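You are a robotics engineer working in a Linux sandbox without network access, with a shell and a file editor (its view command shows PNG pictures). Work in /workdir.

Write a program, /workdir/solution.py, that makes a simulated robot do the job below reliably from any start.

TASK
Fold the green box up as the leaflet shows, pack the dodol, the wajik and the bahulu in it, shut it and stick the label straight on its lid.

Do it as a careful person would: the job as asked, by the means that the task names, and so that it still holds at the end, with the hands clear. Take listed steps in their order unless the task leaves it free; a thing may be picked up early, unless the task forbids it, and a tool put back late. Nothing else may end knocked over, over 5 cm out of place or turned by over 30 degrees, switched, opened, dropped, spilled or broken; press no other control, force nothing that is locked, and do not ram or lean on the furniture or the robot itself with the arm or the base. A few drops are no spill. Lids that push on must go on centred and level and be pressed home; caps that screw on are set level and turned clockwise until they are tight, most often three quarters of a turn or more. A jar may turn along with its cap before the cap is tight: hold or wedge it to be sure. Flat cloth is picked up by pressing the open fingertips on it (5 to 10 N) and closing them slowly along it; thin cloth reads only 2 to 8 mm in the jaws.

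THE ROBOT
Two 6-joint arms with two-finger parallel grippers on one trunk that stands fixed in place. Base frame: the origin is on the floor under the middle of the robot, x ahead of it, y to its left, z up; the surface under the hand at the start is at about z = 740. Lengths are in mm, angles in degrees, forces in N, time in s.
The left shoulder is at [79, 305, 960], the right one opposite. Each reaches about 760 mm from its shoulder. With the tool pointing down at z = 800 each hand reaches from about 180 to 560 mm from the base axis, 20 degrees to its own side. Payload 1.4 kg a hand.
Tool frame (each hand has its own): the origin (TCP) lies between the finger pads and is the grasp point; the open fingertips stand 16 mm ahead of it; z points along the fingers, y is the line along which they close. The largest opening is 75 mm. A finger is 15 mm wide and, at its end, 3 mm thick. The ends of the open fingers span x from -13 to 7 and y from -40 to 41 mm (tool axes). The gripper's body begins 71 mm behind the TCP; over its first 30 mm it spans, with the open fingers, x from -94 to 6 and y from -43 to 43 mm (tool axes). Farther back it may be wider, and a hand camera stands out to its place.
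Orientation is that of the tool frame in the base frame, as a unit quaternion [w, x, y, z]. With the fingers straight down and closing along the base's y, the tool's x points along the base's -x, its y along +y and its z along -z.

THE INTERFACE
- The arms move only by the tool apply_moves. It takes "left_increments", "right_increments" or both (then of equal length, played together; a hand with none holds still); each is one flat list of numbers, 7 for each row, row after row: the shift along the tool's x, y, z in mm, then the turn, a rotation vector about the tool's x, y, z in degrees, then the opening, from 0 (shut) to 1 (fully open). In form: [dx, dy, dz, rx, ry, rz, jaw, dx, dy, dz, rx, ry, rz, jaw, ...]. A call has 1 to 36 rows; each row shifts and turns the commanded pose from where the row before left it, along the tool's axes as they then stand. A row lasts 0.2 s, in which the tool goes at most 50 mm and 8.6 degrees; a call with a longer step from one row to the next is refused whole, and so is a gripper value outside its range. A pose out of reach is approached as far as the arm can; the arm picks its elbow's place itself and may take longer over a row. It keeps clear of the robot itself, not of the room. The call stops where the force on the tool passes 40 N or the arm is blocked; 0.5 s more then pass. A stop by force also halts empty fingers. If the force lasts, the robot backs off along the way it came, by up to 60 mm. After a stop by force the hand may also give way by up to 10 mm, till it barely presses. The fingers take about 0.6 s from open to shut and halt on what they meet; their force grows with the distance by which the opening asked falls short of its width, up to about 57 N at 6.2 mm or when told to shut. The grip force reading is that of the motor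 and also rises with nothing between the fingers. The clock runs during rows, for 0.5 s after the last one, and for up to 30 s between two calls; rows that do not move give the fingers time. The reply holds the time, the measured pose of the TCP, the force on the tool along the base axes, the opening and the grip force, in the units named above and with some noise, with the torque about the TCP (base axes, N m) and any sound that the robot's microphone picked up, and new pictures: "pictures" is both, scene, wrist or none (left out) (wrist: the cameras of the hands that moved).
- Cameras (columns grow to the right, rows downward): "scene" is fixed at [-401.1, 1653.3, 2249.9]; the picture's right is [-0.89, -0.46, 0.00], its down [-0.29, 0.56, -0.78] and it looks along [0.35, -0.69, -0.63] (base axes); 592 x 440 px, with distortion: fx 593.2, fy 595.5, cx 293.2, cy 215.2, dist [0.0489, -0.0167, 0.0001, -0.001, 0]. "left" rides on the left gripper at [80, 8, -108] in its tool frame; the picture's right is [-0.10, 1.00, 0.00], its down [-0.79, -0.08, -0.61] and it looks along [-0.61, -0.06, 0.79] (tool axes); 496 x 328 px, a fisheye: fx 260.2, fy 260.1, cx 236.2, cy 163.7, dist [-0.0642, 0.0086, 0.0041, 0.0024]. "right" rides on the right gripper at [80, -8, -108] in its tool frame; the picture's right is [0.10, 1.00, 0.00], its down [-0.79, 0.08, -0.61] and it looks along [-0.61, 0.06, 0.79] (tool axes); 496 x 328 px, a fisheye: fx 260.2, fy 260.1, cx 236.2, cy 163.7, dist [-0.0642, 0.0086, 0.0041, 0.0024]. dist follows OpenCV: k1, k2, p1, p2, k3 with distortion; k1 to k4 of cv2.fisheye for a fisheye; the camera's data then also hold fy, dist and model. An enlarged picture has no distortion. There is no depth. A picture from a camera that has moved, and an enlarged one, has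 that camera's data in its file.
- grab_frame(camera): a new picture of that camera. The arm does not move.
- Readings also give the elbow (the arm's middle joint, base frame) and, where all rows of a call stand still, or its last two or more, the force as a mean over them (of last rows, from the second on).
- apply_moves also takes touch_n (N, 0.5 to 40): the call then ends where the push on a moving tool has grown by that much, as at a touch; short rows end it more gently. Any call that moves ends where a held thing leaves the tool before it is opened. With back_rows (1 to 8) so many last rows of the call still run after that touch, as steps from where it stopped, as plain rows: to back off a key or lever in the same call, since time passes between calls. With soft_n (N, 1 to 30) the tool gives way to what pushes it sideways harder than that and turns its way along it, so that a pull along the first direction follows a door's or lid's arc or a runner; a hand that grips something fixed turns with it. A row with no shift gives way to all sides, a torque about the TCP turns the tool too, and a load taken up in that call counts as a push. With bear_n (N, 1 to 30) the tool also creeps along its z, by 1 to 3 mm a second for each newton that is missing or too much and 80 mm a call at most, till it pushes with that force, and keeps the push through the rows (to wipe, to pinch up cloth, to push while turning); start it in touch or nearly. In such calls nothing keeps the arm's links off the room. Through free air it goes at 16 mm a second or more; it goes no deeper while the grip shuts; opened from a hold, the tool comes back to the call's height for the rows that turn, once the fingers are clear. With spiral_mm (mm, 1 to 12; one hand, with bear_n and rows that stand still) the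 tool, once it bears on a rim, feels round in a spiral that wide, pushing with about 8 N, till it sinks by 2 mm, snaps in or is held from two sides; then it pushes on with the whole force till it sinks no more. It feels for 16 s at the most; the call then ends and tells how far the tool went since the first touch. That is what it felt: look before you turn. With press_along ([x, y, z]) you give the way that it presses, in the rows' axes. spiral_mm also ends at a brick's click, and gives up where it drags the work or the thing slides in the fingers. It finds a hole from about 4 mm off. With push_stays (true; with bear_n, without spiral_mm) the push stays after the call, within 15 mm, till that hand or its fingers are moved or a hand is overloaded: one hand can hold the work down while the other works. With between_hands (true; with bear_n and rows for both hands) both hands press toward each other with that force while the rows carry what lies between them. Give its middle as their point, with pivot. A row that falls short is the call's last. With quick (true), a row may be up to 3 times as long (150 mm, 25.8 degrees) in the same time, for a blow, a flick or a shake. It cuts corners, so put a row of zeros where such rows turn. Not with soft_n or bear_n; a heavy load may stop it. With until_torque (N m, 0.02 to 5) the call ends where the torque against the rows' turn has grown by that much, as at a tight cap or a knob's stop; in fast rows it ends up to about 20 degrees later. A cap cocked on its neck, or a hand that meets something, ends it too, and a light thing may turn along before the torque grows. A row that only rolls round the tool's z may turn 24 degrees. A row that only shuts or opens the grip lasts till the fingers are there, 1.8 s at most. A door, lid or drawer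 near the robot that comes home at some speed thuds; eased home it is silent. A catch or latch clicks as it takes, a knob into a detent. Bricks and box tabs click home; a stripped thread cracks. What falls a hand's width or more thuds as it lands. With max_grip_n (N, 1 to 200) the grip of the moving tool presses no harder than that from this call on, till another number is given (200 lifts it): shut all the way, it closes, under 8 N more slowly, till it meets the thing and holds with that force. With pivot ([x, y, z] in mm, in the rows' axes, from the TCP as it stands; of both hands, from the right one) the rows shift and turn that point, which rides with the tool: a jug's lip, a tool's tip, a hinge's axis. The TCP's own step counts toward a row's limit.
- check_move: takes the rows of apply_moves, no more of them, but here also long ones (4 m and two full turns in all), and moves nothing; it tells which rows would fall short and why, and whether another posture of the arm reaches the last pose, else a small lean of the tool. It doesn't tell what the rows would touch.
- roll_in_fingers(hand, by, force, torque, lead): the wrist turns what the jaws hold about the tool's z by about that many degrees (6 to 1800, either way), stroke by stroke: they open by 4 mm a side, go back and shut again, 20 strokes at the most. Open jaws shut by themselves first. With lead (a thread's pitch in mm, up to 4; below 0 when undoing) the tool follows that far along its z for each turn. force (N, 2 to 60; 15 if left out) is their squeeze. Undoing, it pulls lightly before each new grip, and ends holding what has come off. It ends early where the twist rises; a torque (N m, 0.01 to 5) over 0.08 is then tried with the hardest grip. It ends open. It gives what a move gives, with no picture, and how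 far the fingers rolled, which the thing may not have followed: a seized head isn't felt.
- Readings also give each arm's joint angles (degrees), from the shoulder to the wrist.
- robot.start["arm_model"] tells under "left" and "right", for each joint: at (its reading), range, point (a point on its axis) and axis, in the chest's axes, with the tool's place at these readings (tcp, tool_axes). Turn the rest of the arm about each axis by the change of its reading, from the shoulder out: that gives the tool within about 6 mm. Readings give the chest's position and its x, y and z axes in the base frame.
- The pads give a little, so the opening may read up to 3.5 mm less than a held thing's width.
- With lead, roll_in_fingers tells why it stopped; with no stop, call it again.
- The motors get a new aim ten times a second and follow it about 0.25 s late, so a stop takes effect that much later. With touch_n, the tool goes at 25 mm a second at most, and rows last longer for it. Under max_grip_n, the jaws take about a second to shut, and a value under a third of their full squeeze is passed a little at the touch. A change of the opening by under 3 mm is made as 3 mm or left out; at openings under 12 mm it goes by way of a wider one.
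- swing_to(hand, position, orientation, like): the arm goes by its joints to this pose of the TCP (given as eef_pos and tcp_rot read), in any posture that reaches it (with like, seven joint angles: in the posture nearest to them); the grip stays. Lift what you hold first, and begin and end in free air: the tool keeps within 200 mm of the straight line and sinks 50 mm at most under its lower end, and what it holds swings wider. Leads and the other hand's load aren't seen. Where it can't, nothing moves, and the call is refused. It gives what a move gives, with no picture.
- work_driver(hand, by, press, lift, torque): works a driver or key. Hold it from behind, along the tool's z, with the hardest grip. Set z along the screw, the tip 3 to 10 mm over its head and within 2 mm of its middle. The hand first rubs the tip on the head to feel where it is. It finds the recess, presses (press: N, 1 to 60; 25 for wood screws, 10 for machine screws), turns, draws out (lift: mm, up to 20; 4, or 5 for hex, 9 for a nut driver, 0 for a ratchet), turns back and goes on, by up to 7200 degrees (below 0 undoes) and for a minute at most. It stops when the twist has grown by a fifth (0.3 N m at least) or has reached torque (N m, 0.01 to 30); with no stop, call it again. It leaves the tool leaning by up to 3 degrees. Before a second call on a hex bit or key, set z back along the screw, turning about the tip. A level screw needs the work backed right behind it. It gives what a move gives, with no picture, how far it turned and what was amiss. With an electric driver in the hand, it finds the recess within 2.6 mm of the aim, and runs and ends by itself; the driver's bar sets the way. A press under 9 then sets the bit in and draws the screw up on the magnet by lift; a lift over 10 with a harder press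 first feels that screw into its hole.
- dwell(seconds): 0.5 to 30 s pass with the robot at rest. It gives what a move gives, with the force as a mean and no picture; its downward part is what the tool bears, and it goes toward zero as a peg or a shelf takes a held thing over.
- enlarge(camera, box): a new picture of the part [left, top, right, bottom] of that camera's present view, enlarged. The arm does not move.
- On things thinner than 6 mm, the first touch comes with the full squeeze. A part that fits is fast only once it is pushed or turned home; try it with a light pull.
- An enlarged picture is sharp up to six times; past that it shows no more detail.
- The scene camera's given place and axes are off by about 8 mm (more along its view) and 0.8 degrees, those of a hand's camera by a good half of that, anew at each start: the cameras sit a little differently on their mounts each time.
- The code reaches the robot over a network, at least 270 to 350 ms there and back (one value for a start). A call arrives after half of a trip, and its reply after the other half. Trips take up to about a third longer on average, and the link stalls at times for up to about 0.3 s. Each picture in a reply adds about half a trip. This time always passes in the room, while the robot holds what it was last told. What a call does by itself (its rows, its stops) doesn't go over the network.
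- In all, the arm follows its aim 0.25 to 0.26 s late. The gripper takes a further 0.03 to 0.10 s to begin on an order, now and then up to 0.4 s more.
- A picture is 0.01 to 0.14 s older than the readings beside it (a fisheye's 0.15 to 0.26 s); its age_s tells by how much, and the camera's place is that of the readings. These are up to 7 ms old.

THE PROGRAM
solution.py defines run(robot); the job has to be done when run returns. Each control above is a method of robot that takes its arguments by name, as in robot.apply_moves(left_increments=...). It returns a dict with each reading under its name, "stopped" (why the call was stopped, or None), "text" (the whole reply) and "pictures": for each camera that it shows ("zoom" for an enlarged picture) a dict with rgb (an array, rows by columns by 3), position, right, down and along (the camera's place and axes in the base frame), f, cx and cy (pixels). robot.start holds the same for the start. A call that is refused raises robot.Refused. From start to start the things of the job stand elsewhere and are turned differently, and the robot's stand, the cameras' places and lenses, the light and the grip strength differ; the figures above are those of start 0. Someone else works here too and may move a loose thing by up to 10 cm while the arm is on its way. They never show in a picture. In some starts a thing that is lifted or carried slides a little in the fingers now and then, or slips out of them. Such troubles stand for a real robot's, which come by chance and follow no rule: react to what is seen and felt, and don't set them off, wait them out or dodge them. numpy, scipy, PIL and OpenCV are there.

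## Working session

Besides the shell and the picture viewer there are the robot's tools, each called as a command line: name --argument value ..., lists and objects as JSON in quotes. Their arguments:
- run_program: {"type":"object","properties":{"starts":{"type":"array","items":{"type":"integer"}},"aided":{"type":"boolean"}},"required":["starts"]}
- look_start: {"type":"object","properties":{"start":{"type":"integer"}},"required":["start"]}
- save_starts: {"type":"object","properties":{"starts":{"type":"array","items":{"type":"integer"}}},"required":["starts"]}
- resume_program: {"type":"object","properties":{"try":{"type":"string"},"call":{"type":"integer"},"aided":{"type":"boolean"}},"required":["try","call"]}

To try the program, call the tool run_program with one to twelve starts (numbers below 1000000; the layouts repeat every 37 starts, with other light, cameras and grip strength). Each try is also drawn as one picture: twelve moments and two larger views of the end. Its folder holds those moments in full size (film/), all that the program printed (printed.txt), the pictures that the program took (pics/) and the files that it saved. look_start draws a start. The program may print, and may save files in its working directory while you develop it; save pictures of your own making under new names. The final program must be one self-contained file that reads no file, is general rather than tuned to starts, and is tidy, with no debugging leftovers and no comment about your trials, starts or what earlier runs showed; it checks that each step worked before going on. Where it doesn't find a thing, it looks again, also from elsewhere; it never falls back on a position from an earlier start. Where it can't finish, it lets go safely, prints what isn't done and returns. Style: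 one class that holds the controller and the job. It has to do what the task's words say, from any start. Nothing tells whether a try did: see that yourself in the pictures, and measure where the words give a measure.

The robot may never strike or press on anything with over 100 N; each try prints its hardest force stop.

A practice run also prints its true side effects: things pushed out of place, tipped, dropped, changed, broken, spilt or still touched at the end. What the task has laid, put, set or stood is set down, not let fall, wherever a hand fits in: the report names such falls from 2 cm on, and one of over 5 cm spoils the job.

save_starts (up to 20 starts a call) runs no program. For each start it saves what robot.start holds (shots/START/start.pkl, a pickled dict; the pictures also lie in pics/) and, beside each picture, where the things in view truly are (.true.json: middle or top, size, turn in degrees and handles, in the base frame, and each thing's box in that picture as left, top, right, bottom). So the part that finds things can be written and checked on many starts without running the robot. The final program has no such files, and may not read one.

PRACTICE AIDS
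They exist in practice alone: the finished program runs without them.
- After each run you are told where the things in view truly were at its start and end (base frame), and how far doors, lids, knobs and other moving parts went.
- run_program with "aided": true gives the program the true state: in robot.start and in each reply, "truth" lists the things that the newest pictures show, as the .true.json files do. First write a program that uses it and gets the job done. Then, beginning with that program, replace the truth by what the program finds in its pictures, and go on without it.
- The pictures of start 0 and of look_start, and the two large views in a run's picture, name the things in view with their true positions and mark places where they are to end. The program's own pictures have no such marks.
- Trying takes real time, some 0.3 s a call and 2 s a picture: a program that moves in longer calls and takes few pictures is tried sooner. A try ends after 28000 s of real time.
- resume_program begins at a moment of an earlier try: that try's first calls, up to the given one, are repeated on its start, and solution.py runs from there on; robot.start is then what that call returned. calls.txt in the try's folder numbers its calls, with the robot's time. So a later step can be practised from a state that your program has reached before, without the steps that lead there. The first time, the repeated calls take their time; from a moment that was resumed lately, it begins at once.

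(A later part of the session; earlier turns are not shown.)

```bash
cd /workdir; cat src/30_plan.py
```

```text
    # ---------------------------------------------------------------- choosing how to do a step

    def step(self, title, run, costs, touch=(), held=False, **phases):
        """A step in the box frame. Its waypoints hold one pose for each of its variants."""
        last = dict(force=np.zeros(3), at=np.zeros(3), angles={})
        for way in sum(phases.values(), []):
            way.update({k: v for k, v in last.items() if way.get(k) is None})
            last = {k: way[k] for k in ("goal", "jaw", "force", "at", "angles")}
        ways = sum(phases.values(), [])
        ways = ways[:1] + [b for a, b in zip(ways, ways[1:]) if b["goal"] is not a["goal"] or b["jaw"] != a["jaw"]]
        s = SimpleNamespace(title=title, run=run, phases=phases, touch=touch, held=held, holders=None, variety=2 + 4 * held,
                            after={}, disturbs=(), mishaps=(), needs=(), spots=None, hold=HOLD, held_from=0, lag=None,
                            goals=np.stack([way["goal"] for way in ways], 1),
                            slabs=[self.slabs(way["angles"]) for way in ways],
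                            jaws=np.tile([float(way["jaw"]) for way in ways], (len(costs), 1)),
                            forces=np.array([way["force"] for way in ways], float),
                            at=np.stack([np.broadcast_to(way["at"], (len(costs), 3)) for way in ways], 1))
        s.gaps = {h: np.min([self.gap(self.hand_balls(h, s.goals[:, k], s.jaws[:, k]), slabs, touch)
                             for k, slabs in enumerate(s.slabs)], 0) + self.slack for h in HANDS}
        s.costs = {h: costs - np.minimum(s.gaps[h], 8) for h in HANDS}
        return s

    def holders(self, step):
        """The ways in which fingertips, shut or spread, can press the box to the table while a step is done."""
        if step.holders is None:
            spots = step.spots or [(x, y, 2 * HALF_CARD) for x in (-152, -120, -80, -45, -15, 15, 45, 80, 120, 152) for y in (-36, -16, 0, 16, 36)]
            grips = [(0, tilt, jaw) for tilt in (0, 14, -14, 27, -27) for jaw in (45, 70)] + [(0, 0, 0)]
            grips += [(tilt * sin(way), tilt * cos(way), 0) for tilt in (14, 27, 39) for way in range(0, 360, 45)]
            spot, roll, grip = choices(range(len(spots)), range(0, 360, 30), range(len(grips)))
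            places, tilts, jaws = np.array(spots)[spot], np.array(grips)[grip] * (1, 1, 0), np.array(grips)[grip, 2]
            at = np.c_[-6.3 * np.sign(tilts[:, 1].round()), 2.7 * np.sign(tilts[:, 0].round()), 0 * jaws]
            goals, on_top = placed(spin(Z, roll) @ spin(Y, 180) @ spin(tilts, -1.0), places, at), places[:, 2] > WALL
            span = abs(goals[:, :2, 1]) * jaws[:, None] / 2
            left, right = (86 if any(h + " outer" in slabs for slabs in step.slabs) else 155 for h in HANDS)
            good = ((places[:, :2] - span > (-left, -47)) & (places[:, :2] + span < (right, 47))).all(1)
            gaps = np.where(jaws == 0 if step.spots else good, 99.0, 0)
            slabs = {(name, slab[0].round().tobytes()): slab for s in step.slabs[::2] for name, slab in s.items()}
            for key in list(slabs)[::-1]:
                k = np.flatnonzero(gaps > 2)
                balls = self.hand_balls("left", shift(Z * 12 * on_top[k, None]) @ goals[k], jaws[k])
                gaps[k] = np.minimum(gaps[k], self.gap(balls, {key: slabs[key]}) + self.slack / 2)
            good = gaps > 2
            costs = norm(tilts) / 5 * (1 + 2 * on_top) + 4 * on_top + abs(places[:, 1]) / 14 - np.minimum(gaps, 8)
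            step.holders = SimpleNamespace(
                variety=8, touch=(), lag=None, goals=np.stack([shift(0, 0, 40) @ goals, goals], 1)[good],
                slabs=[step.slabs[0], slabs], jaws=np.c_[jaws, jaws][good], forces=np.array([0 * Z, -step.hold * Z]),
                at=np.stack([at, at], 1)[good], gaps=dict.fromkeys(HANDS, gaps[good]), costs=dict.fromkeys(HANDS, costs[good]))
        return step.holders

    def variants(self, step, h, place, margin, count, bias=None):
        """Some of the variants of a step that a hand can do with the box at a place, the best first."""
        index = np.flatnonzero(step.gaps[h] > 0)
        for keys in ([0], [len(step.forces) // 2, -1], slice(None)):
            if not len(index):
                return []
            q, spare = self.motor_angles(h, place @ step.goals[index][:, keys])
            good = (spare.min(1) > 2 + margin / 2) & (abs(np.diff(q, axis=1)).max((1, 2), initial=0) < 200)
            index, q, spare = index[good], q[good], spare[good].min(1)
        costs = step.costs[h][index] - np.minimum(spare, 10)
        ranks = costs + self.random.uniform(0, step.variety, len(costs))
        if bias is not None:
            ranks += bias[index]
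        order, found = np.argsort(ranks), []
        for part in np.split(order, range(count, len(order), count))[:4]:
            if len(found) >= count / 2 or not len(part):
                break
            push = self.torques(self.arms[h], q[part], step.forces @ place[:3, :3].T, step.at[index[part]])
            body = self.body(h, q[part], step.jaws[index[part]], push)
            room = self.room(body, step.touch).min(1)
            if step.lag:
                room = np.minimum(room, step.lag - self.lag(self.arms[h], q[part], push).max(1))
            arm = carry(inv(place), body[:, :, 1, len(self.hand):])
            for k, slabs in enumerate(step.slabs):
                for frame, low, high in slabs.values():
                    room = np.minimum(room, box_distance(carry(inv(frame), arm[:, k]), low, high).min(1) - 42)
            found += [SimpleNamespace(step=step, hand=h, index=index[v], body=body[i], holder=None,
                                      cost=costs[v] - min(room[i], 15)) for i, v in enumerate(part) if room[i] > margin]
        return sorted(found, key=lambda job: job.cost)

    def arrange(self, step, place, margin=0):
        """The best way to do a step with the box at a place, or None. One of the steps that it needs must be possible too."""
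        jobs, margin = [], margin + self.margins.get(step.title, 0)
        for h in HANDS:
            found = self.variants(step, h, place, margin, 12)[:12]
            if found and step.held:
                spots = self.holders(step).goals[:, 1]
                twists = np.array([abs(np.cross(step.goals[job.index, :, :3, 3] - spots[:, None, :3, 3], drag(step.forces))[..., 2]).max(1)
                                   for job in found])
                twists = np.maximum(twists - 3 * step.holders.jaws[:, 0] + 3 * abs(spots[:, 1, 3]) * (spots[:, 2, 3] < 20), 0)
                twists = twists / 25 + 199 * (twists > TWIST)
                middle = np.mean([job.body[:, 1, len(self.fingers):len(self.hand)] for job in found], (0, 1, 2))
                away = np.minimum(norm(carry(place @ spots, (-30, 0, -130)) - middle), 260)
                holders = [holder for bias in (twists.min(0) - away / 8, -away / 4)
                           for holder in self.variants(step.holders, OTHER[h], place, margin, 24, bias)[:24]]
                if not holders:
                    continue
                bodies = np.array([holder.body[1] for holder in holders])[:, None]
                for job, twist in zip(found, twists):
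                    gaps = self.apart(job.body[step.held_from::3], bodies).min(1)
                    costs = (np.array([holder.cost + twist[holder.index] for holder in holders])
                             - np.minimum(gaps, 15) + 199 * (gaps < margin))
                    job.holder, job.cost = holders[costs.argmin()], job.cost + costs.min()
                found = [job for job in found if job.cost < 110 and self.apart(job.body[step.held_from:, None], job.holder.body[:2]).min() > margin]
            jobs += found
        if jobs and step.needs and not any(self.arrange(later, place, margin + 3) for later in step.needs):
            return None
        whim = 5 * self.failures.get(step.title, 0)
        return min(jobs, key=lambda job: job.cost + self.random.uniform(0, whim), default=None)

    def prospects(self, step, places):
        """For many places of the box, the reach that the arms have to spare for a step at best."""
        best = np.full(len(places), -99.0)
        for h in HANDS:
            index = self.random.permutation(np.flatnonzero(step.gaps[h] > 0))[:30]
            k, v = choices(range(len(places)), index)
            spare, count = np.full(len(k), 99.0), len(step.forces)
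            for key in (count * 2 // 3, 0, count // 2, count - 1):
                if len(k):
                    goals = places[k] @ step.goals[v, key]
                    trunk = box_distance(carry(goals, self.hand[-8:, :3]), *PLATE).min(-1) - 45
                    spare = np.min([spare, self.motor_angles(h, goals)[1], trunk], 0)
                    k, v, spare = k[spare > 4], v[spare > 4], spare[spare > 4]
            np.maximum.at(best, k, spare)
        return np.minimum(best, np.max([self.prospects(later, places) for later in step.needs], 0)) if step.needs else best

    # ---------------------------------------------------------------- doing a step

    def approach(self, job):
        job.place, job.slip, job.holding = self.box, np.eye(4), False
        self.reach(job.hand, self.box @ job.step.goals[job.index, 0], job.step.jaws[job.index, 0], job.body)
        self.rehearse(job)

    def rehearse(self, job, **others):
        """Makes sure, before anything is touched, that the robot will let the hands go through with a step.

        The check is coarser than the move itself, so a step that has often been turned down is tried all the same.
        """
        title = job.step.title
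        fault = self.objection({job.hand: self.ways(job, sum(job.step.phases.values(), [])), **others})
        if fault and self.vetoes.count(title) < 4:
            self.vetoes.append(title)
            self.margins[title] = self.margins.get(title, 0) + 6
            raise Snag("the step would fall short: " + fault)

    def begin(self, job):
        """Brings a hand to its step, with a last look at the box from where it is done."""
        h, planned, angles = job.hand, self.box, dict(self.angles)
        self.approach(job)
        view = self.shoot(h)
        fit = self.look(h, view=view)
        job.place = self.eye(view) @ inv(fit.eye) if fit else self.box
        if (norm(carry(job.place, self.edges.points) - carry(planned, self.edges.points)).max() > 25
                or any(abs(self.angles[name] - angles[name]) > 10 for name in job.step.after)):
            raise Snag("the box is not as it was")
        self.touched = True

    def hold(self, job):
        """Presses the box to the table with the other hand, which may pinch a panel for that."""
        holder = job.holder
        holder.above, goal = self.box @ holder.step.goals[holder.index, :2]
        self.travel(holder.hand, holder.above, holder.step.jaws[holder.index, 0])
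        press = to(goal, force=-job.step.hold * Z, at=holder.step.at[holder.index, 1], rows=2)
        if not job.step.held_from:
            self.rehearse(job, **{holder.hand: press})
        ways = [goal, to(rows=2), to(jaw=0, rows=4)] if holder.step.touch else [shift(0, 0, 7) @ goal, dict(press, force=-3 * Z)]
        self.move({holder.hand: ways + [press]}, 15, max_grip_n=200)
        job.holding = True

    @staticmethod
    def ways(job, phase):
        """The waypoints, in the base frame, of a phase of a job, or of some others in the box frame."""
        return [dict(way, goal=job.place @ way["goal"][job.index] @ job.slip, force=job.place[:3, :3] @ way["force"],
                     at=np.broadcast_to(way["at"], (len(way["goal"]), 3))[job.index])
                for way in (job.step.phases[phase] if isinstance(phase, str) else phase)]

    def play(self, job, phase, **options):
        """Does one phase of a step, or some waypoints. The holder pushes back, and a pinching hand keeps the box from turning about it."""
        ways = self.ways(job, phase)
        plans = {job.hand: ways}
        if job.holding:
            spot = self.arms[job.holder.hand].goal[:3, 3]
            for way in ways if "pinch" in job.step.phases else ():
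                way["twist"] = 0.75 * np.cross(spot - way["goal"][:3, 3], way["force"])[2]
            plans[job.holder.hand] = [to(force=-job.step.hold * Z - drag(row[1][:3]) / 2)
                                      for row in self.expand(job.hand, ways, 14)]
        self.move(plans, 14, **options)

    def bend(self, job):
        """Plays the phases that bend creases, holding where told, and lets go."""
        for phase, seconds in job.step.holds.items():
            self.play(job, phase)
            if seconds:
                self.settle(job.hand, within=2.5)
                self.wait(seconds)
        self.play(job, "leave")
        self.end(job)

    def end(self, job):
        if job.holding:
            holder = job.holder
            self.move({holder.hand: [to(force=0 * Z, rows=2), to(jaw=holder.step.jaws[holder.index, 0], rows=2), holder.above]}, 20)

    def recover(self, snag):
        """Lets go after a step that went wrong and draws both hands back."""
        print("trying again:", snag)
        for h in sorted(HANDS, key=lambda h: -self.arms[h].goal[2, 3]):
            a, other = self.arms[h], self.stance(OTHER[h])
            with suppress(Snag):
                if not a.load:
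                    self.move({h: to(force=0 * Z, jaw=max(self.width(h), 30), rows=3)}, max_grip_n=200)
                    self.resync(h)
            if a.load or (self.gap(self.stance(h)[1], self.box_slabs()) > 25 and a.goal[2, 3] > TABLE + 50):
                continue
            aside = unit((a.goal - self.arms[OTHER[h]].goal)[:3, 3] * (1, 1, 0))
            ways = np.array([a.goal @ shift(0, 0, -50), shift(0, 0, 45) @ a.goal @ shift(0, 0, -30), shift(0, 0, 60) @ a.goal,
                             shift(aside * 25 + Z * 55) @ a.goal])
            q, spare = self.motor_angles(h, ways)
            body = self.body(h, q, a.jaw)
            spare = np.min([spare, self.apart(body, other), self.room(body), 0 * spare], 0)
            with suppress(Snag):
                self.move({h: ways[spare.argmax()]}, 12)
        self.touched = True

    # ---------------------------------------------------------------- moving the box

    def box_room(self, places):
        """What the box has to spare from each thing about it and from the table's edge, at these places.

        Where it is hemmed in, it may go closer, and may push the sweets aside.
        """
        poses = np.array(list(self.folded().values()))[self.edges.panel]
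        points = (poses[:, :3, :3] @ self.edges.points[..., None])[..., 0] + poses[:, :3, 3]
        points = points[np.unique((points / 24).round(), axis=0, return_index=True)[1]]
        points = points[norm(np.maximum(abs(points[:, :2] - (0, 40)) - (70, 60), 0)) > 0].astype(np.float32)
        gaps = [box_distance(carry((inv(frame) @ places).astype(np.float32), points), *np.float32([low, high])).min(-1) - 12
                + (2 * self.slack if name in SWEETS else min(self.slack / 2, 6))
                for name, (frame, low, high) in {**self.obstacles, "plate": (np.eye(4), *PLATE)}.items()]
        floor = carry(places, np.c_[self.panels["floor"].outline, np.zeros(4)])
        weight = carry(places, points.mean(0))[..., 0]
        edge = self.table_edge - self.slack / 2
        return np.stack([*gaps, floor[..., 0].min(-1) - edge - 5, weight - edge - 80], -1)

    def slide_map(self):
        """A grid of places for the box, how far it has to slide to each, and each one's predecessor on the way."""
        middle = np.array([0, 50 * cos(min(self.angles["back"], 90)), 0])
        x, y, yaw = *carry(self.box, middle)[:2], heading(self.box)
        axes = (x + 20 * np.arange(-((x - 200) // 20), 1 + max(540 - x, 0) // 20),
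                y + 20 * np.arange(-(max(y + 180, 0) // 20), 1 + max(180 - y, 0) // 20), yaw + 8.0 * np.arange(-16, 17))
        grid = np.stack(choices(*axes), -1)
        places, start = planar(*grid.T) @ shift(-middle), norm(grid - (x, y, yaw)).argmin()
        room = np.vstack([self.box_room(part) for part in np.array_split(places, 12)])
        free = np.flatnonzero((room >= np.minimum(room[start] - 2, 0)).all(1))
        room = room[free].min(1)
        i, j = cKDTree(grid[free] / (20, 20, 8)).query_pairs(1.8, output_type="ndarray").T
        lengths = norm((grid[free[i]] - grid[free[j]]) * (1, 1, 2)) * (1 + np.clip(12 - room[i], 0, 30) / 12)
        far, before = dijkstra(coo_matrix((lengths, (i, j)), (len(free),) * 2), False, np.searchsorted(free, start), True)
        return places[free], far + 3 * np.clip(15 - room, 0, 30), before

    def slide_job(self, grips, way):
        """The best of some grips with which a hand can take the box along a way, or along most of it."""
        jobs = []
        for job in grips:
            h = job.hand
            q, spare = self.motor_angles(h, way @ job.step.goals[job.index, -2:, None])
            body = self.body(h, q[0], 40)
            jumps = abs(np.diff(q[0], axis=0, prepend=q[0, :1])).max(1)
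            ends = np.cumprod((spare[0] > 3) & (jumps < 100) & (self.room(body) > 0)) * (spare[1] > 2)
            count = np.flatnonzero(ends).max(initial=0) + 1
            if count > 1:
                jobs.append(SimpleNamespace(**{**vars(job), "body": np.concatenate([job.body, body[:count]]), "way": way[:count]}))
                if count == len(way):
                    break
        return max(jobs, key=lambda job: len(job.way), default=None)

    def shift_for(self, steps):
        """A job that slides the box to where some of these steps can be done, or toward such a place."""
        grips = sorted((job for step in self.handles() for h in HANDS for job in self.variants(step, h, self.box, 0, 30)),
                       key=lambda job: job.cost)
        if not grips:
            return None
        places, far, before = self.slide_map()
        some = np.flatnonzero(np.isfinite(far) & (before >= 0))
        some = some[np.argsort(self.random.exponential(1, len(some)) * (far[some] + 100) ** 2)[:260]]
        if not len(some):
            return None
        spare = np.array([self.prospects(step, places[some]) for step in steps])
        aims = np.array([next(iter(step.after), step.title) for step in steps])
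        worth = sum(np.where(spare[aims == aim].max(0) > 4, 120 + 4 * np.minimum(spare[aims == aim].max(0), 20), 0) for aim in set(aims))
        jobs, tries = [], 0
        for k in np.argsort(far[some] - worth):
            hopeful = [step for step, margin in zip(steps, spare[:, k]) if margin > 4]
            tries += len(hopeful)
            if any(self.arrange(step, places[some[k]], max(5 - self.slack / 4, 1)) for step in hopeful):
                path = [some[k]]
                while before[path[0]] >= 0:
                    path.insert(0, before[path[0]])
                job = self.slide_job(grips, places[path])
                if job and len(job.way) == len(path):
                    return job
                jobs += [(len(path) - 1.3 * len(job.way), job)] if job else []
            if len(jobs) > 5 or tries > 150:
                break
        return min(jobs, key=lambda pair: pair[0])[1] if jobs else None

    def slide(self, job):
        self.begin(job)
        self.pinch(job)
        grip = job.step.phases["pinch"][-1]["goal"][job.index] @ job.slip
        self.move({job.hand: [to(place @ grip, force=-1.5 * Z) for place in job.way[1:]] + [to(rows=2)]}, 16)
        job.place = job.way[-1]
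        self.box_places.append(np.r_[job.place[:2, 3], heading(job.place)])
        self.adjust()
        self.play(job, "leave")
```

```bash
cd /workdir; for s in 38 49 62 43; do echo == $s; ./sq.sh 045_start$s 110; done
```

```text
== 38
# runs/045_start38/outtxt

95 lever tuck l [216 137 -86] c44 | tuck=-1(0)
130 lever tuck l [217 138 -86] c56 | tuck=3(3)
166 lever tuck l [217 140 -86] c67 | tuck=8(7)
201 lever tuck l [220 140 -86] c78 | tuck=26(27)
235 slide by tuck l [217 140 -86] to [277 140 -86] ~| tuck=37(37)
262 slide by tuck l [253 139 -87] to [293 79 -87] c101 | tuck=44(46)
280 lever right inner r [268 79 -86] c108 | ri=1(1)
313 lever left inner l [274 82 -87] c119 | li=24(24)
346 lever right inner r [272 81 -86] c130 | ri=1(-0)
376 lever right inner r [276 89 -87] c140 | ri=24(24)
407 slide by left inner l [276 93 -88] to [301 73 -64] ~!STOPPED left hand out of reach, approached as far as 
428 lever front l [308 59 -63] c163 | front=2(3)
466 lever front l [306 61 -64] c175 | front=2(3)
498 lever front l [304 61 -65] c186 | front=8(8)
528 lever front l [305 63 -65] c197 | front=27(29)
559 fold front from 84 to 95 l [303 62 -65] ~!STOPPED stopped in row 4 (left hand): the held thing left the to
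576 fold front from 90 to 142 l [326 74 -62] c219 | front=82(82)
614 slide by front l [322 86 -62] to [302 86 -62] c228 | front=82(82) li=31(28)
629 lift the lid l [305 87 -62] c238 | back=51(51) lid=-10(1) tuck=32(13) li=31(28)
662 push back l [308 92 -61] NONE c249 NONE NONE | back=82(80) lid=-5(0) tuck=31(5)
750 push left back ear l [407 107 -64] c269 | lbe=70(71) lw=4(0)
794 push left front ear l [409 107 -64] c281 | lfe=77(78)
842 slide by front l [409 106 -64] to [389 86 -64] c293 | front=83(82) lw=5(0)
870 slide by front l [397 90 -63] to [377 90 -63] c300 | front=82(82) lw=5(0)
891 push right back ear r [384 91 -64] c311 | rbe=74(74)
947 push right front ear r [384 90 -63] c326 | rfe=71(71)
990 fold right inner from 66 to 112 r [384 89 -64] ~| lfe=75(78) ri=53(55)
1016 raise right r [374 109 -65] c350 | lfe=74(78) rbe=73(89) ro=48(49)
1052 slide by front l [370 108 -66] to [394 103 -42] c364 | front=82(82) lfe=74(78) rfe=72(76) rbe=73(89)
1080 slide by front l [387 99 -44] to [344 102 -60] c371 | front=83(82) rfe=72(76) rbe=73(89)
1094 slide by front l [349 93 -60] to [350 51 -52] c378 | front=82(82) rfe=72(75) rbe=72(89)
1112 push lid l [348 53 -53] !STOPPED right hand out of reach, approached as far as the arm can row  !SNAG the
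1152 push lid l [350 55 -52] c399 NONE | lid=13(12) rbe=78(74) ro=41(38)
1214 roll right r [347 53 -53] c415 | back=74(80) lid=8(12) lbe=74(70) rfe=75(108) rbe=78(81) ro=62(68) rt=35(
1257 roll right r [334 41 -59] c433 !STOPPED stopped in row 12 (right hand): the arm was blocked; the comma !S
1316 slide by front r [287 54 -69] to [326 76 -77] c456 | front=82(82) lbe=75(70) rfe=74(79) rbe=78(74) rt=32(
1334 roll right r [319 69 -77] c466 | lbe=75(70) rfe=74(84) ro=59(64) rt=34(11) ri=59(79)
1367 roll right r [310 65 -80] | lbe=74(70) rfe=70(84) ro=59(54) rt=34(11) ri=60(76) c482 ~!STOPPED stopped in
1503 slide by front l [320 63 -78] to [340 64 -102] c532 | front=90(91)
1530 fold left inner from 56 to 112 l [338 68 -101] ~| li=53(55) !SNAG NOSTEP !SNAG NOSTEP
1576 slide by front l [331 57 -101] to [351 17 -101] c556 | front=91(91)
1594 raise left l [347 22 -102] c567 !SNAG the flap is not in the fingers | lo=-2(0) li=50(42) !SNAG NOSTEP | 
1637 slide by front l [352 28 -104] to [392 28 -112] c580 | front=91(91) lfe=75(78) li=49(42) !SNAG NOSTEP | l
1675 raise left l [386 31 -112] c595 | lfe=76(85) lo=47(90) lt=-11(-0) li=45(33)
1719 roll left l [391 42 -112] c612 ~!SOUND heard click, click | front=92(88) !TRAY DONE
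1832 put the dodol l [392 47 -114] c656
1866 slide by front r [403 40 -114] to [403 59 -90] c673 | front=90(90)
1926 put the wajik l [404 60 -92] c699
1979 make room l [416 57 -89] c728
2030 put the bahulu l [415 57 -89] c755
2055 bend left wing at 0 l [416 57 -90] c771 | lw=95(94)
2105 bend right wing at 18 r [418 59 -89] c784 | rw=91(92) !SNAG NOSTEP | tuck=8(3)
2158 slide by front r [417 58 -90] to [417 118 -122] c801 | front=92(90) tuck=9(4)
2182 fold the tuck r [414 119 -122] NONE c808 | tuck=51(50) !SNAG NOSTEP !SNAG NOSTEP
2238 slide by right outer r [430 108 -123] to [410 108 -131] c824
== 49
# runs/045_start49/outtxt

100 lever left inner l [386 95 54] c48 | li=29(25)
138 lever right inner l [385 100 53] c59 !STOPPED stopped in row 13 (left hand): the force on the tool passed 
163 lever right inner l [383 100 53] c72 | li=29(25) ri=29(29)
194 lever front l [376 97 54] c83 | front=22(24) li=29(25)
225 fold front from 56 to 142 r [375 97 53] ~| front=83(84) li=29(25)
271 slide by front l [368 100 54] to [372 86 30] c107 | front=82(84) li=29(25)
293 lever tuck l [380 87 30] c115 | tuck=19(22) li=29(25)
328 slide by front l [379 83 31] to [379 17 -16] c126 | front=83(84) li=29(25)
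352 slide by front l [382 20 -16] to [429 18 -8] c133 | front=83(84) li=29(25)
372 lift the lid l [429 16 -8] c143 | back=50(51) li=29(25)
409 push back l [430 15 -8] NONE c155 | back=84(85) tuck=4(-32) lbe=-5(-8) li=29(25)
479 slide by front l [431 12 -9] to [427 75 -65] c167 | front=84(84) tuck=-36(-32) lbe=-4(-8) li=29(25)
509 slide by front l [424 80 -65] to [344 122 -73] c174 | front=84(84) tuck=-36(-32) lbe=-4(-8) li=29(25)
533 slide by front l [350 124 -73] to [349 126 -81] c181 | front=83(84) lbe=-4(-8) li=29(25)
552 slide by front l [350 128 -80] to [350 108 -80] c188 | front=84(84) lbe=-4(-8) li=29(25)
571 slide by front l [353 108 -80] to [354 106 -72] c195 | front=84(84) tuck=-35(-32) lbe=-5(-8) li=29(25)
590 push back l [359 107 -72] c205 | back=84(85) lbe=-5(-8) li=29(25)
643 push right back ear r [358 110 -72] c218 | lbe=-5(-8) li=29(25) rbe=75(74) rw=3(0)
693 push left back ear l [359 106 -72] c231 | lbe=92(77) lw=-3(1)
743 push left front ear l [363 107 -73] c247 | front=81(112) back=82(87) lfe=-1(1)
791 push right front ear r [377 112 -77] c262 | rfe=-1(19)
842 push right front ear r [385 117 -74] c278 | front=77(81) rfe=73(75)
886 push left front ear l [386 116 -75] c292 | front=82(78) lfe=58(60) lbe=74(77)
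931 fold left inner from 56 to 112 l [396 108 -75] ~| li=52(54)
955 raise left l [392 97 -73] c317 | lfe=57(70) lo=46(90) li=52(48)
996 slide by front l [392 102 -72] to [431 104 -80] !SNAG the box is not as it was | front=70(70) lfe=58(70) l
1015 slide by front l [390 102 -72] to [409 106 -88] c338 | front=82(82) lfe=58(76) lo=45(38) li=52(48)
1028 roll left l [408 105 -88] c348 ~| front=71(82) back=70(75) lo=38(39) lt=11(4) li=80(86)
1085 slide by front l [411 104 -89] to [417 137 -137] | lt=11(2) c370 | front=83(84) lt=11(2)
1113 push lid r [417 132 -138] c381 NONE | back=78(87) lid=22(10) tuck=-34(-30) lo=-0(18) lt=10(1) li=79(67)
1168 raise left l [410 138 -135] c397 | back=78(87) lid=23(10) lfe=56(72) lo=6(95) li=77(51) NONE
1254 roll left l [411 138 -135] c421 ~!STOPPED stopped in row 4 (left hand): the arm was blocked (hand on som 
1724 roll left l [414 140 -133] c580 ~!SOUND heard click, click | front=84(70) rbe=79(74)
1805 fold right inner from 84 to 95 r [415 141 -133] c610 | front=88(70) back=86(82) lid=12(8) rbe=70(74) ri=4
1823 slide by front l [414 134 -133] to [413 134 -117] c619 | front=91(90) rbe=70(74)
1840 raise right r [413 136 -117] c630 | rbe=71(84) ro=48(90) ri=39(36)
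1876 roll right r [410 133 -118] c647 !STOPPED stopped in row 1 (right hand): the arm was blocked; the comman 
2000 put the dodol l [413 132 -117] NONE c692
2037 put the dodol l [413 132 -117] c720
2079 put the wajik l [415 133 -117] c747
2121 make room l [415 132 -117] c773
2171 put the bahulu l [416 134 -117] NONE c801
2214 put the bahulu l [414 131 -117] c831
2235 slide by front l [425 125 -115] to [385 145 -99] c843 | front=93(89)
2248 slide by front l [391 141 -99] to [371 120 -75] c850 | front=90(90)
== 62
# runs/045_start62/outtxt

103 lever left inner l [410 -3 -117] c48 | li=24(23)
136 lever right inner r [407 -8 -116] c59 | ri=23(24)
170 lever front r [402 -12 -117] c70 | front=10(10)
203 lever front r [397 -12 -117] c81 | front=29(29)
234 fold front from 56 to 142 r [396 -13 -117] c93 | front=83(83) rfe=2(-1)
294 slide by front l [395 -20 -118] to [359 -14 -126] c112 | front=83(83)
313 lever tuck r [364 -19 -126] c120 | tuck=-1(0)
351 lever tuck r [372 -27 -125] c131 | tuck=4(7)
382 slide by front l [375 -33 -125] to [355 -33 -125] c142 | front=81(83)
398 lever tuck r [360 -32 -125] c152 | tuck=27(28)
434 lift the lid r [361 -33 -124] ~| back=53(52) lid=-2(1) tuck=9(4)
468 slide by front l [364 -32 -126] to [450 -0 177] c177 | front=82(83) back=43(44) tuck=8(4) rbe=11(0)
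505 push back r [446 -7 177] c191 | back=68(69) lid=6(1)
563 slide by front l [437 24 -171] to [454 -1 132] c201 | front=86(83) lid=5(-0) tuck=5(16) li=13(23) rbe=4(0)
594 push back r [449 -6 132] c213 | back=84(84) tuck=8(15) lbe=-3(1) li=15(23)
649 slide by front l [453 -13 132] to [474 -35 108] c223 | front=83(83) lid=3(0) tuck=8(15)
678 push left back ear r [465 -33 108] c234 | back=77(70) tuck=8(15) lbe=0(78)
733 push left front ear r [466 -33 108] c250 | tuck=8(15) lfe=76(75)
782 push right back ear l [463 -36 108] c264 | tuck=8(15) rbe=76(78)
828 push right front ear l [467 -34 108] c276 | tuck=8(15) rfe=76(74)
873 fold right inner from 56 to 112 l [464 -36 108] c286 | tuck=8(15) ri=50(52)
894 raise right l [469 -37 108] c299 | tuck=9(15) ro=45(46)
942 push lid l [467 -37 109] c317 NONE NONE | back=72(93) lid=48(11) tuck=11(37) rbe=76(88) !SNAG NOSTEP | bac
1040 slide by front r [510 -9 85] to [366 -135 125] NONE c347 NONE | front=82(83) back=44(74) lid=40(-1) tuck=
1067 slide by front r [379 -136 122] to [344 -122 154] c356 | front=84(83) back=52(73) lid=41(-1) tuck=9(15) l
1103 raise right l [346 -121 154] c367 | back=51(73) lid=41(-1) tuck=9(15) li=18(23) lw=24(1) rbe=75(78) ro=51
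1159 slide by front l [346 -121 153] to [357 -129 129] c382 NONE NONE | front=84(83) back=46(73) lid=40(-1) tu
1209 roll right l [352 -134 129] NONE c400 !STOPPED stopped in row 1 (left hand): the arm was blocked; the com
1313 lever left inner r [351 -127 130] !SNAG the box is not as it was | front=87(83) lid=21(-1) tuck=6(15) li=
1330 fold left inner from 66 to 100 r [348 -132 130] ~| front=88(83) lid=20(-1) tuck=6(15) li=47(46) lw=23(1)
1349 slide by front r [343 -120 130] to [346 -146 106] c455 | front=91(90) back=76(88) lid=20(-1) tuck=6(15) l
1375 slide by front r [345 -145 106] to [346 -130 82] c462 | front=92(91) back=76(88) lid=17(-1) tuck=6(15) lw
1390 raise left r [354 -133 80] c472 | back=78(88) lid=16(-1) tuck=6(15) lfe=73(90) lo=46(90) li=45(32) lw=7(1
1444 slide by front r [354 -135 82] to [371 79 50] c492 | front=89(90) back=78(88) lid=14(-1) tuck=7(15) lfe=7
1474 roll left r [370 76 50] c504 !SOUND heard click, click ~| back=81(88) lid=13(-1) tuck=8(15) lw=5(1) !TRAY
1557 slide by front l [369 74 48] to [380 53 -31] c533 | front=90(91) back=82(90) lid=13(-0) tuck=8(15) lw=5(1
1605 put the dodol l [381 51 -30] !SOUND heard thud ~!SNAG the arm stopped: stopped in row 12 (left hand): the
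1708 put the dodol l [382 52 -30] NONE c594
1752 put the dodol l [382 52 -30] !SOUND heard thud, thud ~!SNAG the arm stopped: stopped in row 36 (left hand
1807 put the dodol r [382 51 -30] c648 | back=81(90) lid=14(-0) tuck=11(15) lw=5(1)
1870 put the wajik l [384 54 -31] c680 | back=82(90) lid=13(-0) tuck=10(15) lw=5(1)
1910 make room r [385 56 -31] c695 | back=82(90) lid=11(-0) tuck=10(15) lw=5(1)
1972 put the bahulu l [383 53 -31] NONE c723 | back=83(90) lid=11(-0) tuck=10(15) lw=4(1)
2026 put the bahulu l [384 55 -30] c756 | back=9(90) lid=9(-0) tuck=10(15) lw=5(1) !SNAG NOSTEP | back=84(90) 
2069 slide by front l [384 55 -31] to [421 58 -71] c771 NONE | front=90(91) back=83(90) lid=9(-1) tuck=9(15) l
2090 bend left wing at 0 l [413 57 -71] c783 | lw=95(95)
2148 bend right wing at -18 r [413 56 -70] c800 | tuck=15(12) rw=92(95)
2197 slide by front l [412 56 -71] to [452 36 -55] c814 | front=91(91) tuck=15(12)
2221 slide by front l [444 44 -55] to [444 4 -55] c822 | front=90(90) tuck=19(12)
2239 fold the tuck l [446 7 -54] c830 | tuck=56(56)
== 43
# runs/045_start43/outtxt

95 lever left inner l [241 -17 -111] c44 | li=23(25)
127 lever tuck r [240 -19 -110] c55 | tuck=23(24)
162 slide by left inner l [237 -19 -110] to [275 -7 -78] ~| li=29(28)
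179 slide by left inner l [271 -25 -80] to [271 -5 -80] c75 | li=31(30)
195 slide by left inner l [267 -19 -81] to [267 0 -81] c82 | li=33(31)
209 lever right inner r [263 -15 -82] c89 | ri=23(25)
241 slide by left inner l [261 -13 -83] to [285 -26 -115] ~| li=35(34)
261 lever front r [281 -45 -114] c110 | front=20(23)
298 fold front from 84 to 95 l [283 -49 -115] ~!SNAG the flap is not in the fingers | front=29(30)
327 fold front from 56 to 95 l [318 -65 -119] c136 | front=45(47)
346 fold front from 90 to 142 r [314 -63 -120] ~| front=93(83)
401 slide by front l [322 -74 -119] to [310 -3 -135] c162 | front=82(83)
418 lift the lid r [313 -6 -135] !SNAG the step would fall short: row 25, 26, 27 (row 25: the arm would  | bac
440 lift the lid r [311 -5 -134] !SNAG the step would fall short: row 25, 26, 27 (row 25: the arm would  | fro
453 slide by front l [311 -5 -134] to [311 54 -134] c188 | front=82(83)
472 lift the lid r [319 47 -135] ~| back=52(52)
510 slide by front l [317 44 -135] to [317 24 -135] NONE c209 | front=81(83) back=48(48)
537 push back r [318 30 -135] c222 | back=85(84) lbe=-5(-1) rbe=1(-14)
592 push left back ear l [302 39 -142] c235 | lbe=76(75) lw=-5(1)
647 push left front ear l [300 46 -143] c249 | lfe=73(73) li=38(33)
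698 slide by front l [298 47 -143] to [313 14 -79] c260 | front=83(83) li=38(33)
725 push right back ear r [318 18 -79] c270 | li=36(33) rbe=79(79) ri=20(24)
773 push right front ear r [318 16 -79] c284 | li=36(33) rfe=72(73) ri=20(24)
814 fold right inner from 66 to 112 r [317 16 -78] ~| li=36(33) rfe=69(72) ri=50(54)
841 raise right r [314 40 -78] c308 | li=36(33) rfe=70(74) ro=48(50)
878 slide by front l [310 37 -79] to [333 -8 -55] c322 | front=83(83) li=36(33) rfe=71(78) ri=89(48)
904 push lid l [329 -7 -56] c332 | front=88(82) back=74(82) lid=18(11) li=38(33) rbe=82(78) ri=36(48)
950 slide by front l [325 -13 -55] to [345 -13 -55] !STOPPED left hand out of reach, approached as far as the 
982 slide by front l [329 -9 -56] to [328 -7 -64] !STOPPED left hand out of reach, approached as far as the ar
1001 slide by front l [328 -9 -56] to [326 -7 -64] !STOPPED left hand out of reach, approached as far as the a
1020 slide by front l [329 -8 -55] to [349 -8 -55] !STOPPED left hand out of reach, approached as far as the a
1039 slide by front l [329 -8 -56] to [349 -8 -56] !STOPPED left hand out of reach, approached as far as the a
1056 slide by front l [329 -9 -56] to [328 -7 -64] !STOPPED left hand out of reach, approached as far as the a
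1074 slide by front l [329 -8 -56] to [328 -6 -64] !STOPPED left hand out of reach, approached as far as the a
1091 slide by front l [330 -8 -55] to [329 13 -63] !STOPPED left hand out of reach, approached as far as the a
1108 slide by front l [330 -7 -55] to [329 14 -63] !STOPPED left hand out of reach, approached as far as the a
1125 slide by front l [330 -7 -55] to [329 14 -63] !STOPPED left hand out of reach, approached as far as the a
1143 slide by front l [330 -8 -55] to [350 -8 -55] !STOPPED left hand out of reach, approached as far as the a
1160 slide by front l [330 -8 -55] to [350 -8 -55] !STOPPED left hand out of reach, approached as far as the a
1177 slide by front l [330 -8 -56] to [329 -7 -64] !STOPPED left hand out of reach, approached as far as the a
1194 slide by front l [330 -7 -55] to [329 -6 -63] !STOPPED left hand out of reach, approached as far as the a
1213 slide by front l [330 -8 -55] to [351 -10 -47] !STOPPED left hand out of reach, approached as far as the 
1230 slide by front l [330 -8 -55] to [349 -6 -63] !STOPPED left hand out of reach, approached as far as the a
1249 slide by front l [330 -8 -55] to [329 -7 -63] !STOPPED left hand out of reach, approached as far as the a
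1267 slide by front l [330 -8 -56] to [330 -28 -56] !STOPPED left hand out of reach, approached as far as the 
1284 slide by front l [330 -8 -56] to [329 13 -64] !STOPPED left hand out of reach, approached as far as the a
1302 slide by front l [330 -8 -55] to [329 -6 -63] !STOPPED left hand out of reach, approached as far as the a
1318 slide by front l [330 -7 -55] to [330 -27 -55] !STOPPED left hand out of reach, approached as far as the 
1335 slide by front l [330 -7 -56] to [329 -25 -64] !STOPPED left hand out of reach, approached as far as the 
1353 slide by front l [329 -8 -56] to [329 11 -56] !STOPPED left hand out of reach, approached as far as the a
1370 slide by front l [330 -8 -56] to [329 -6 -64] !STOPPED left hand out of reach, approached as far as the a
1388 slide by front l [329 -8 -56] to [348 13 -64] !STOPPED left hand out of reach, approached as far as the a
1405 slide by front l [330 -8 -56] to [330 -28 -56] !STOPPED left hand out of reach, approached as far as the 
1423 slide by front l [329 -7 -56] to [349 -7 -56] !STOPPED left hand out of reach, approached as far as the a
1441 slide by front l [329 -9 -56] to [328 -7 -64] !STOPPED left hand out of reach, approached as far as the a
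1459 slide by front l [330 -9 -56] to [329 -7 -64] !STOPPED left hand out of reach, approached as far as the a
1477 slide by front l [330 -9 -56] to [351 -10 -48] !STOPPED left hand out of reach, approached as far as the 
1495 slide by front l [329 -8 -56] to [329 -28 -56] !STOPPED left hand out of reach, approached as far as the 
1514 slide by front l [329 -8 -56] to [329 -28 -56] !STOPPED left hand out of reach, approached as far as the 
1531 slide by front l [329 -8 -56] to [350 -9 -48] !STOPPED left hand out of reach, approached as far as the a
1549 slide by front l [329 -7 -56] to [329 -27 -56] !STOPPED left hand out of reach, approached as far as the 
1567 slide by front l [329 -8 -56] to [349 -8 -56] !STOPPED left hand out of reach, approached as far as the a
1584 slide by front l [329 -8 -56] to [329 -28 -56] !STOPPED left hand out of reach, approached as far as the 
1602 slide by front l [330 -7 -55] to [329 -5 -63] !STOPPED left hand out of reach, approached as far as the a
1619 slide by front l [329 -7 -56] to [328 -6 -64] !STOPPED left hand out of reach, approached as far as the a
1641 slide by front l [332 -8 -55] to [331 -6 -63] !STOPPED left hand out of reach, approached as far as the a
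1657 slide by front l [330 -6 -55] to [329 14 -63] !STOPPED left hand out of reach, approached as far as the a
1677 slide by front l [330 -9 -55] to [349 -8 -63] !STOPPED left hand out of reach, approached as far as the a
1696 slide by front l [329 -10 -56] to [351 -11 -48] !STOPPED left hand out of reach, approached as far as the
1714 slide by front l [329 -9 -56] to [328 12 -64] !STOPPED left hand out of reach, approached as far as the a
1734 slide by front l [330 -9 -55] to [350 -9 -55] !STOPPED left hand out of reach, approached as far as the a
1752 slide by front l [330 -8 -55] to [330 -28 -55] !STOPPED left hand out of reach, approached as far as the 
1770 slide by front l [330 -8 -55] to [329 -6 -63] !STOPPED left hand out of reach, approached as far as the a
1789 slide by front l [330 -8 -55] to [329 -6 -63] !STOPPED left hand out of reach, approached as far as the a
1808 roll right r [330 -8 -55] !STOPPED left hand out of reach, approached as far as the arm can row 1 !SNAG t
```

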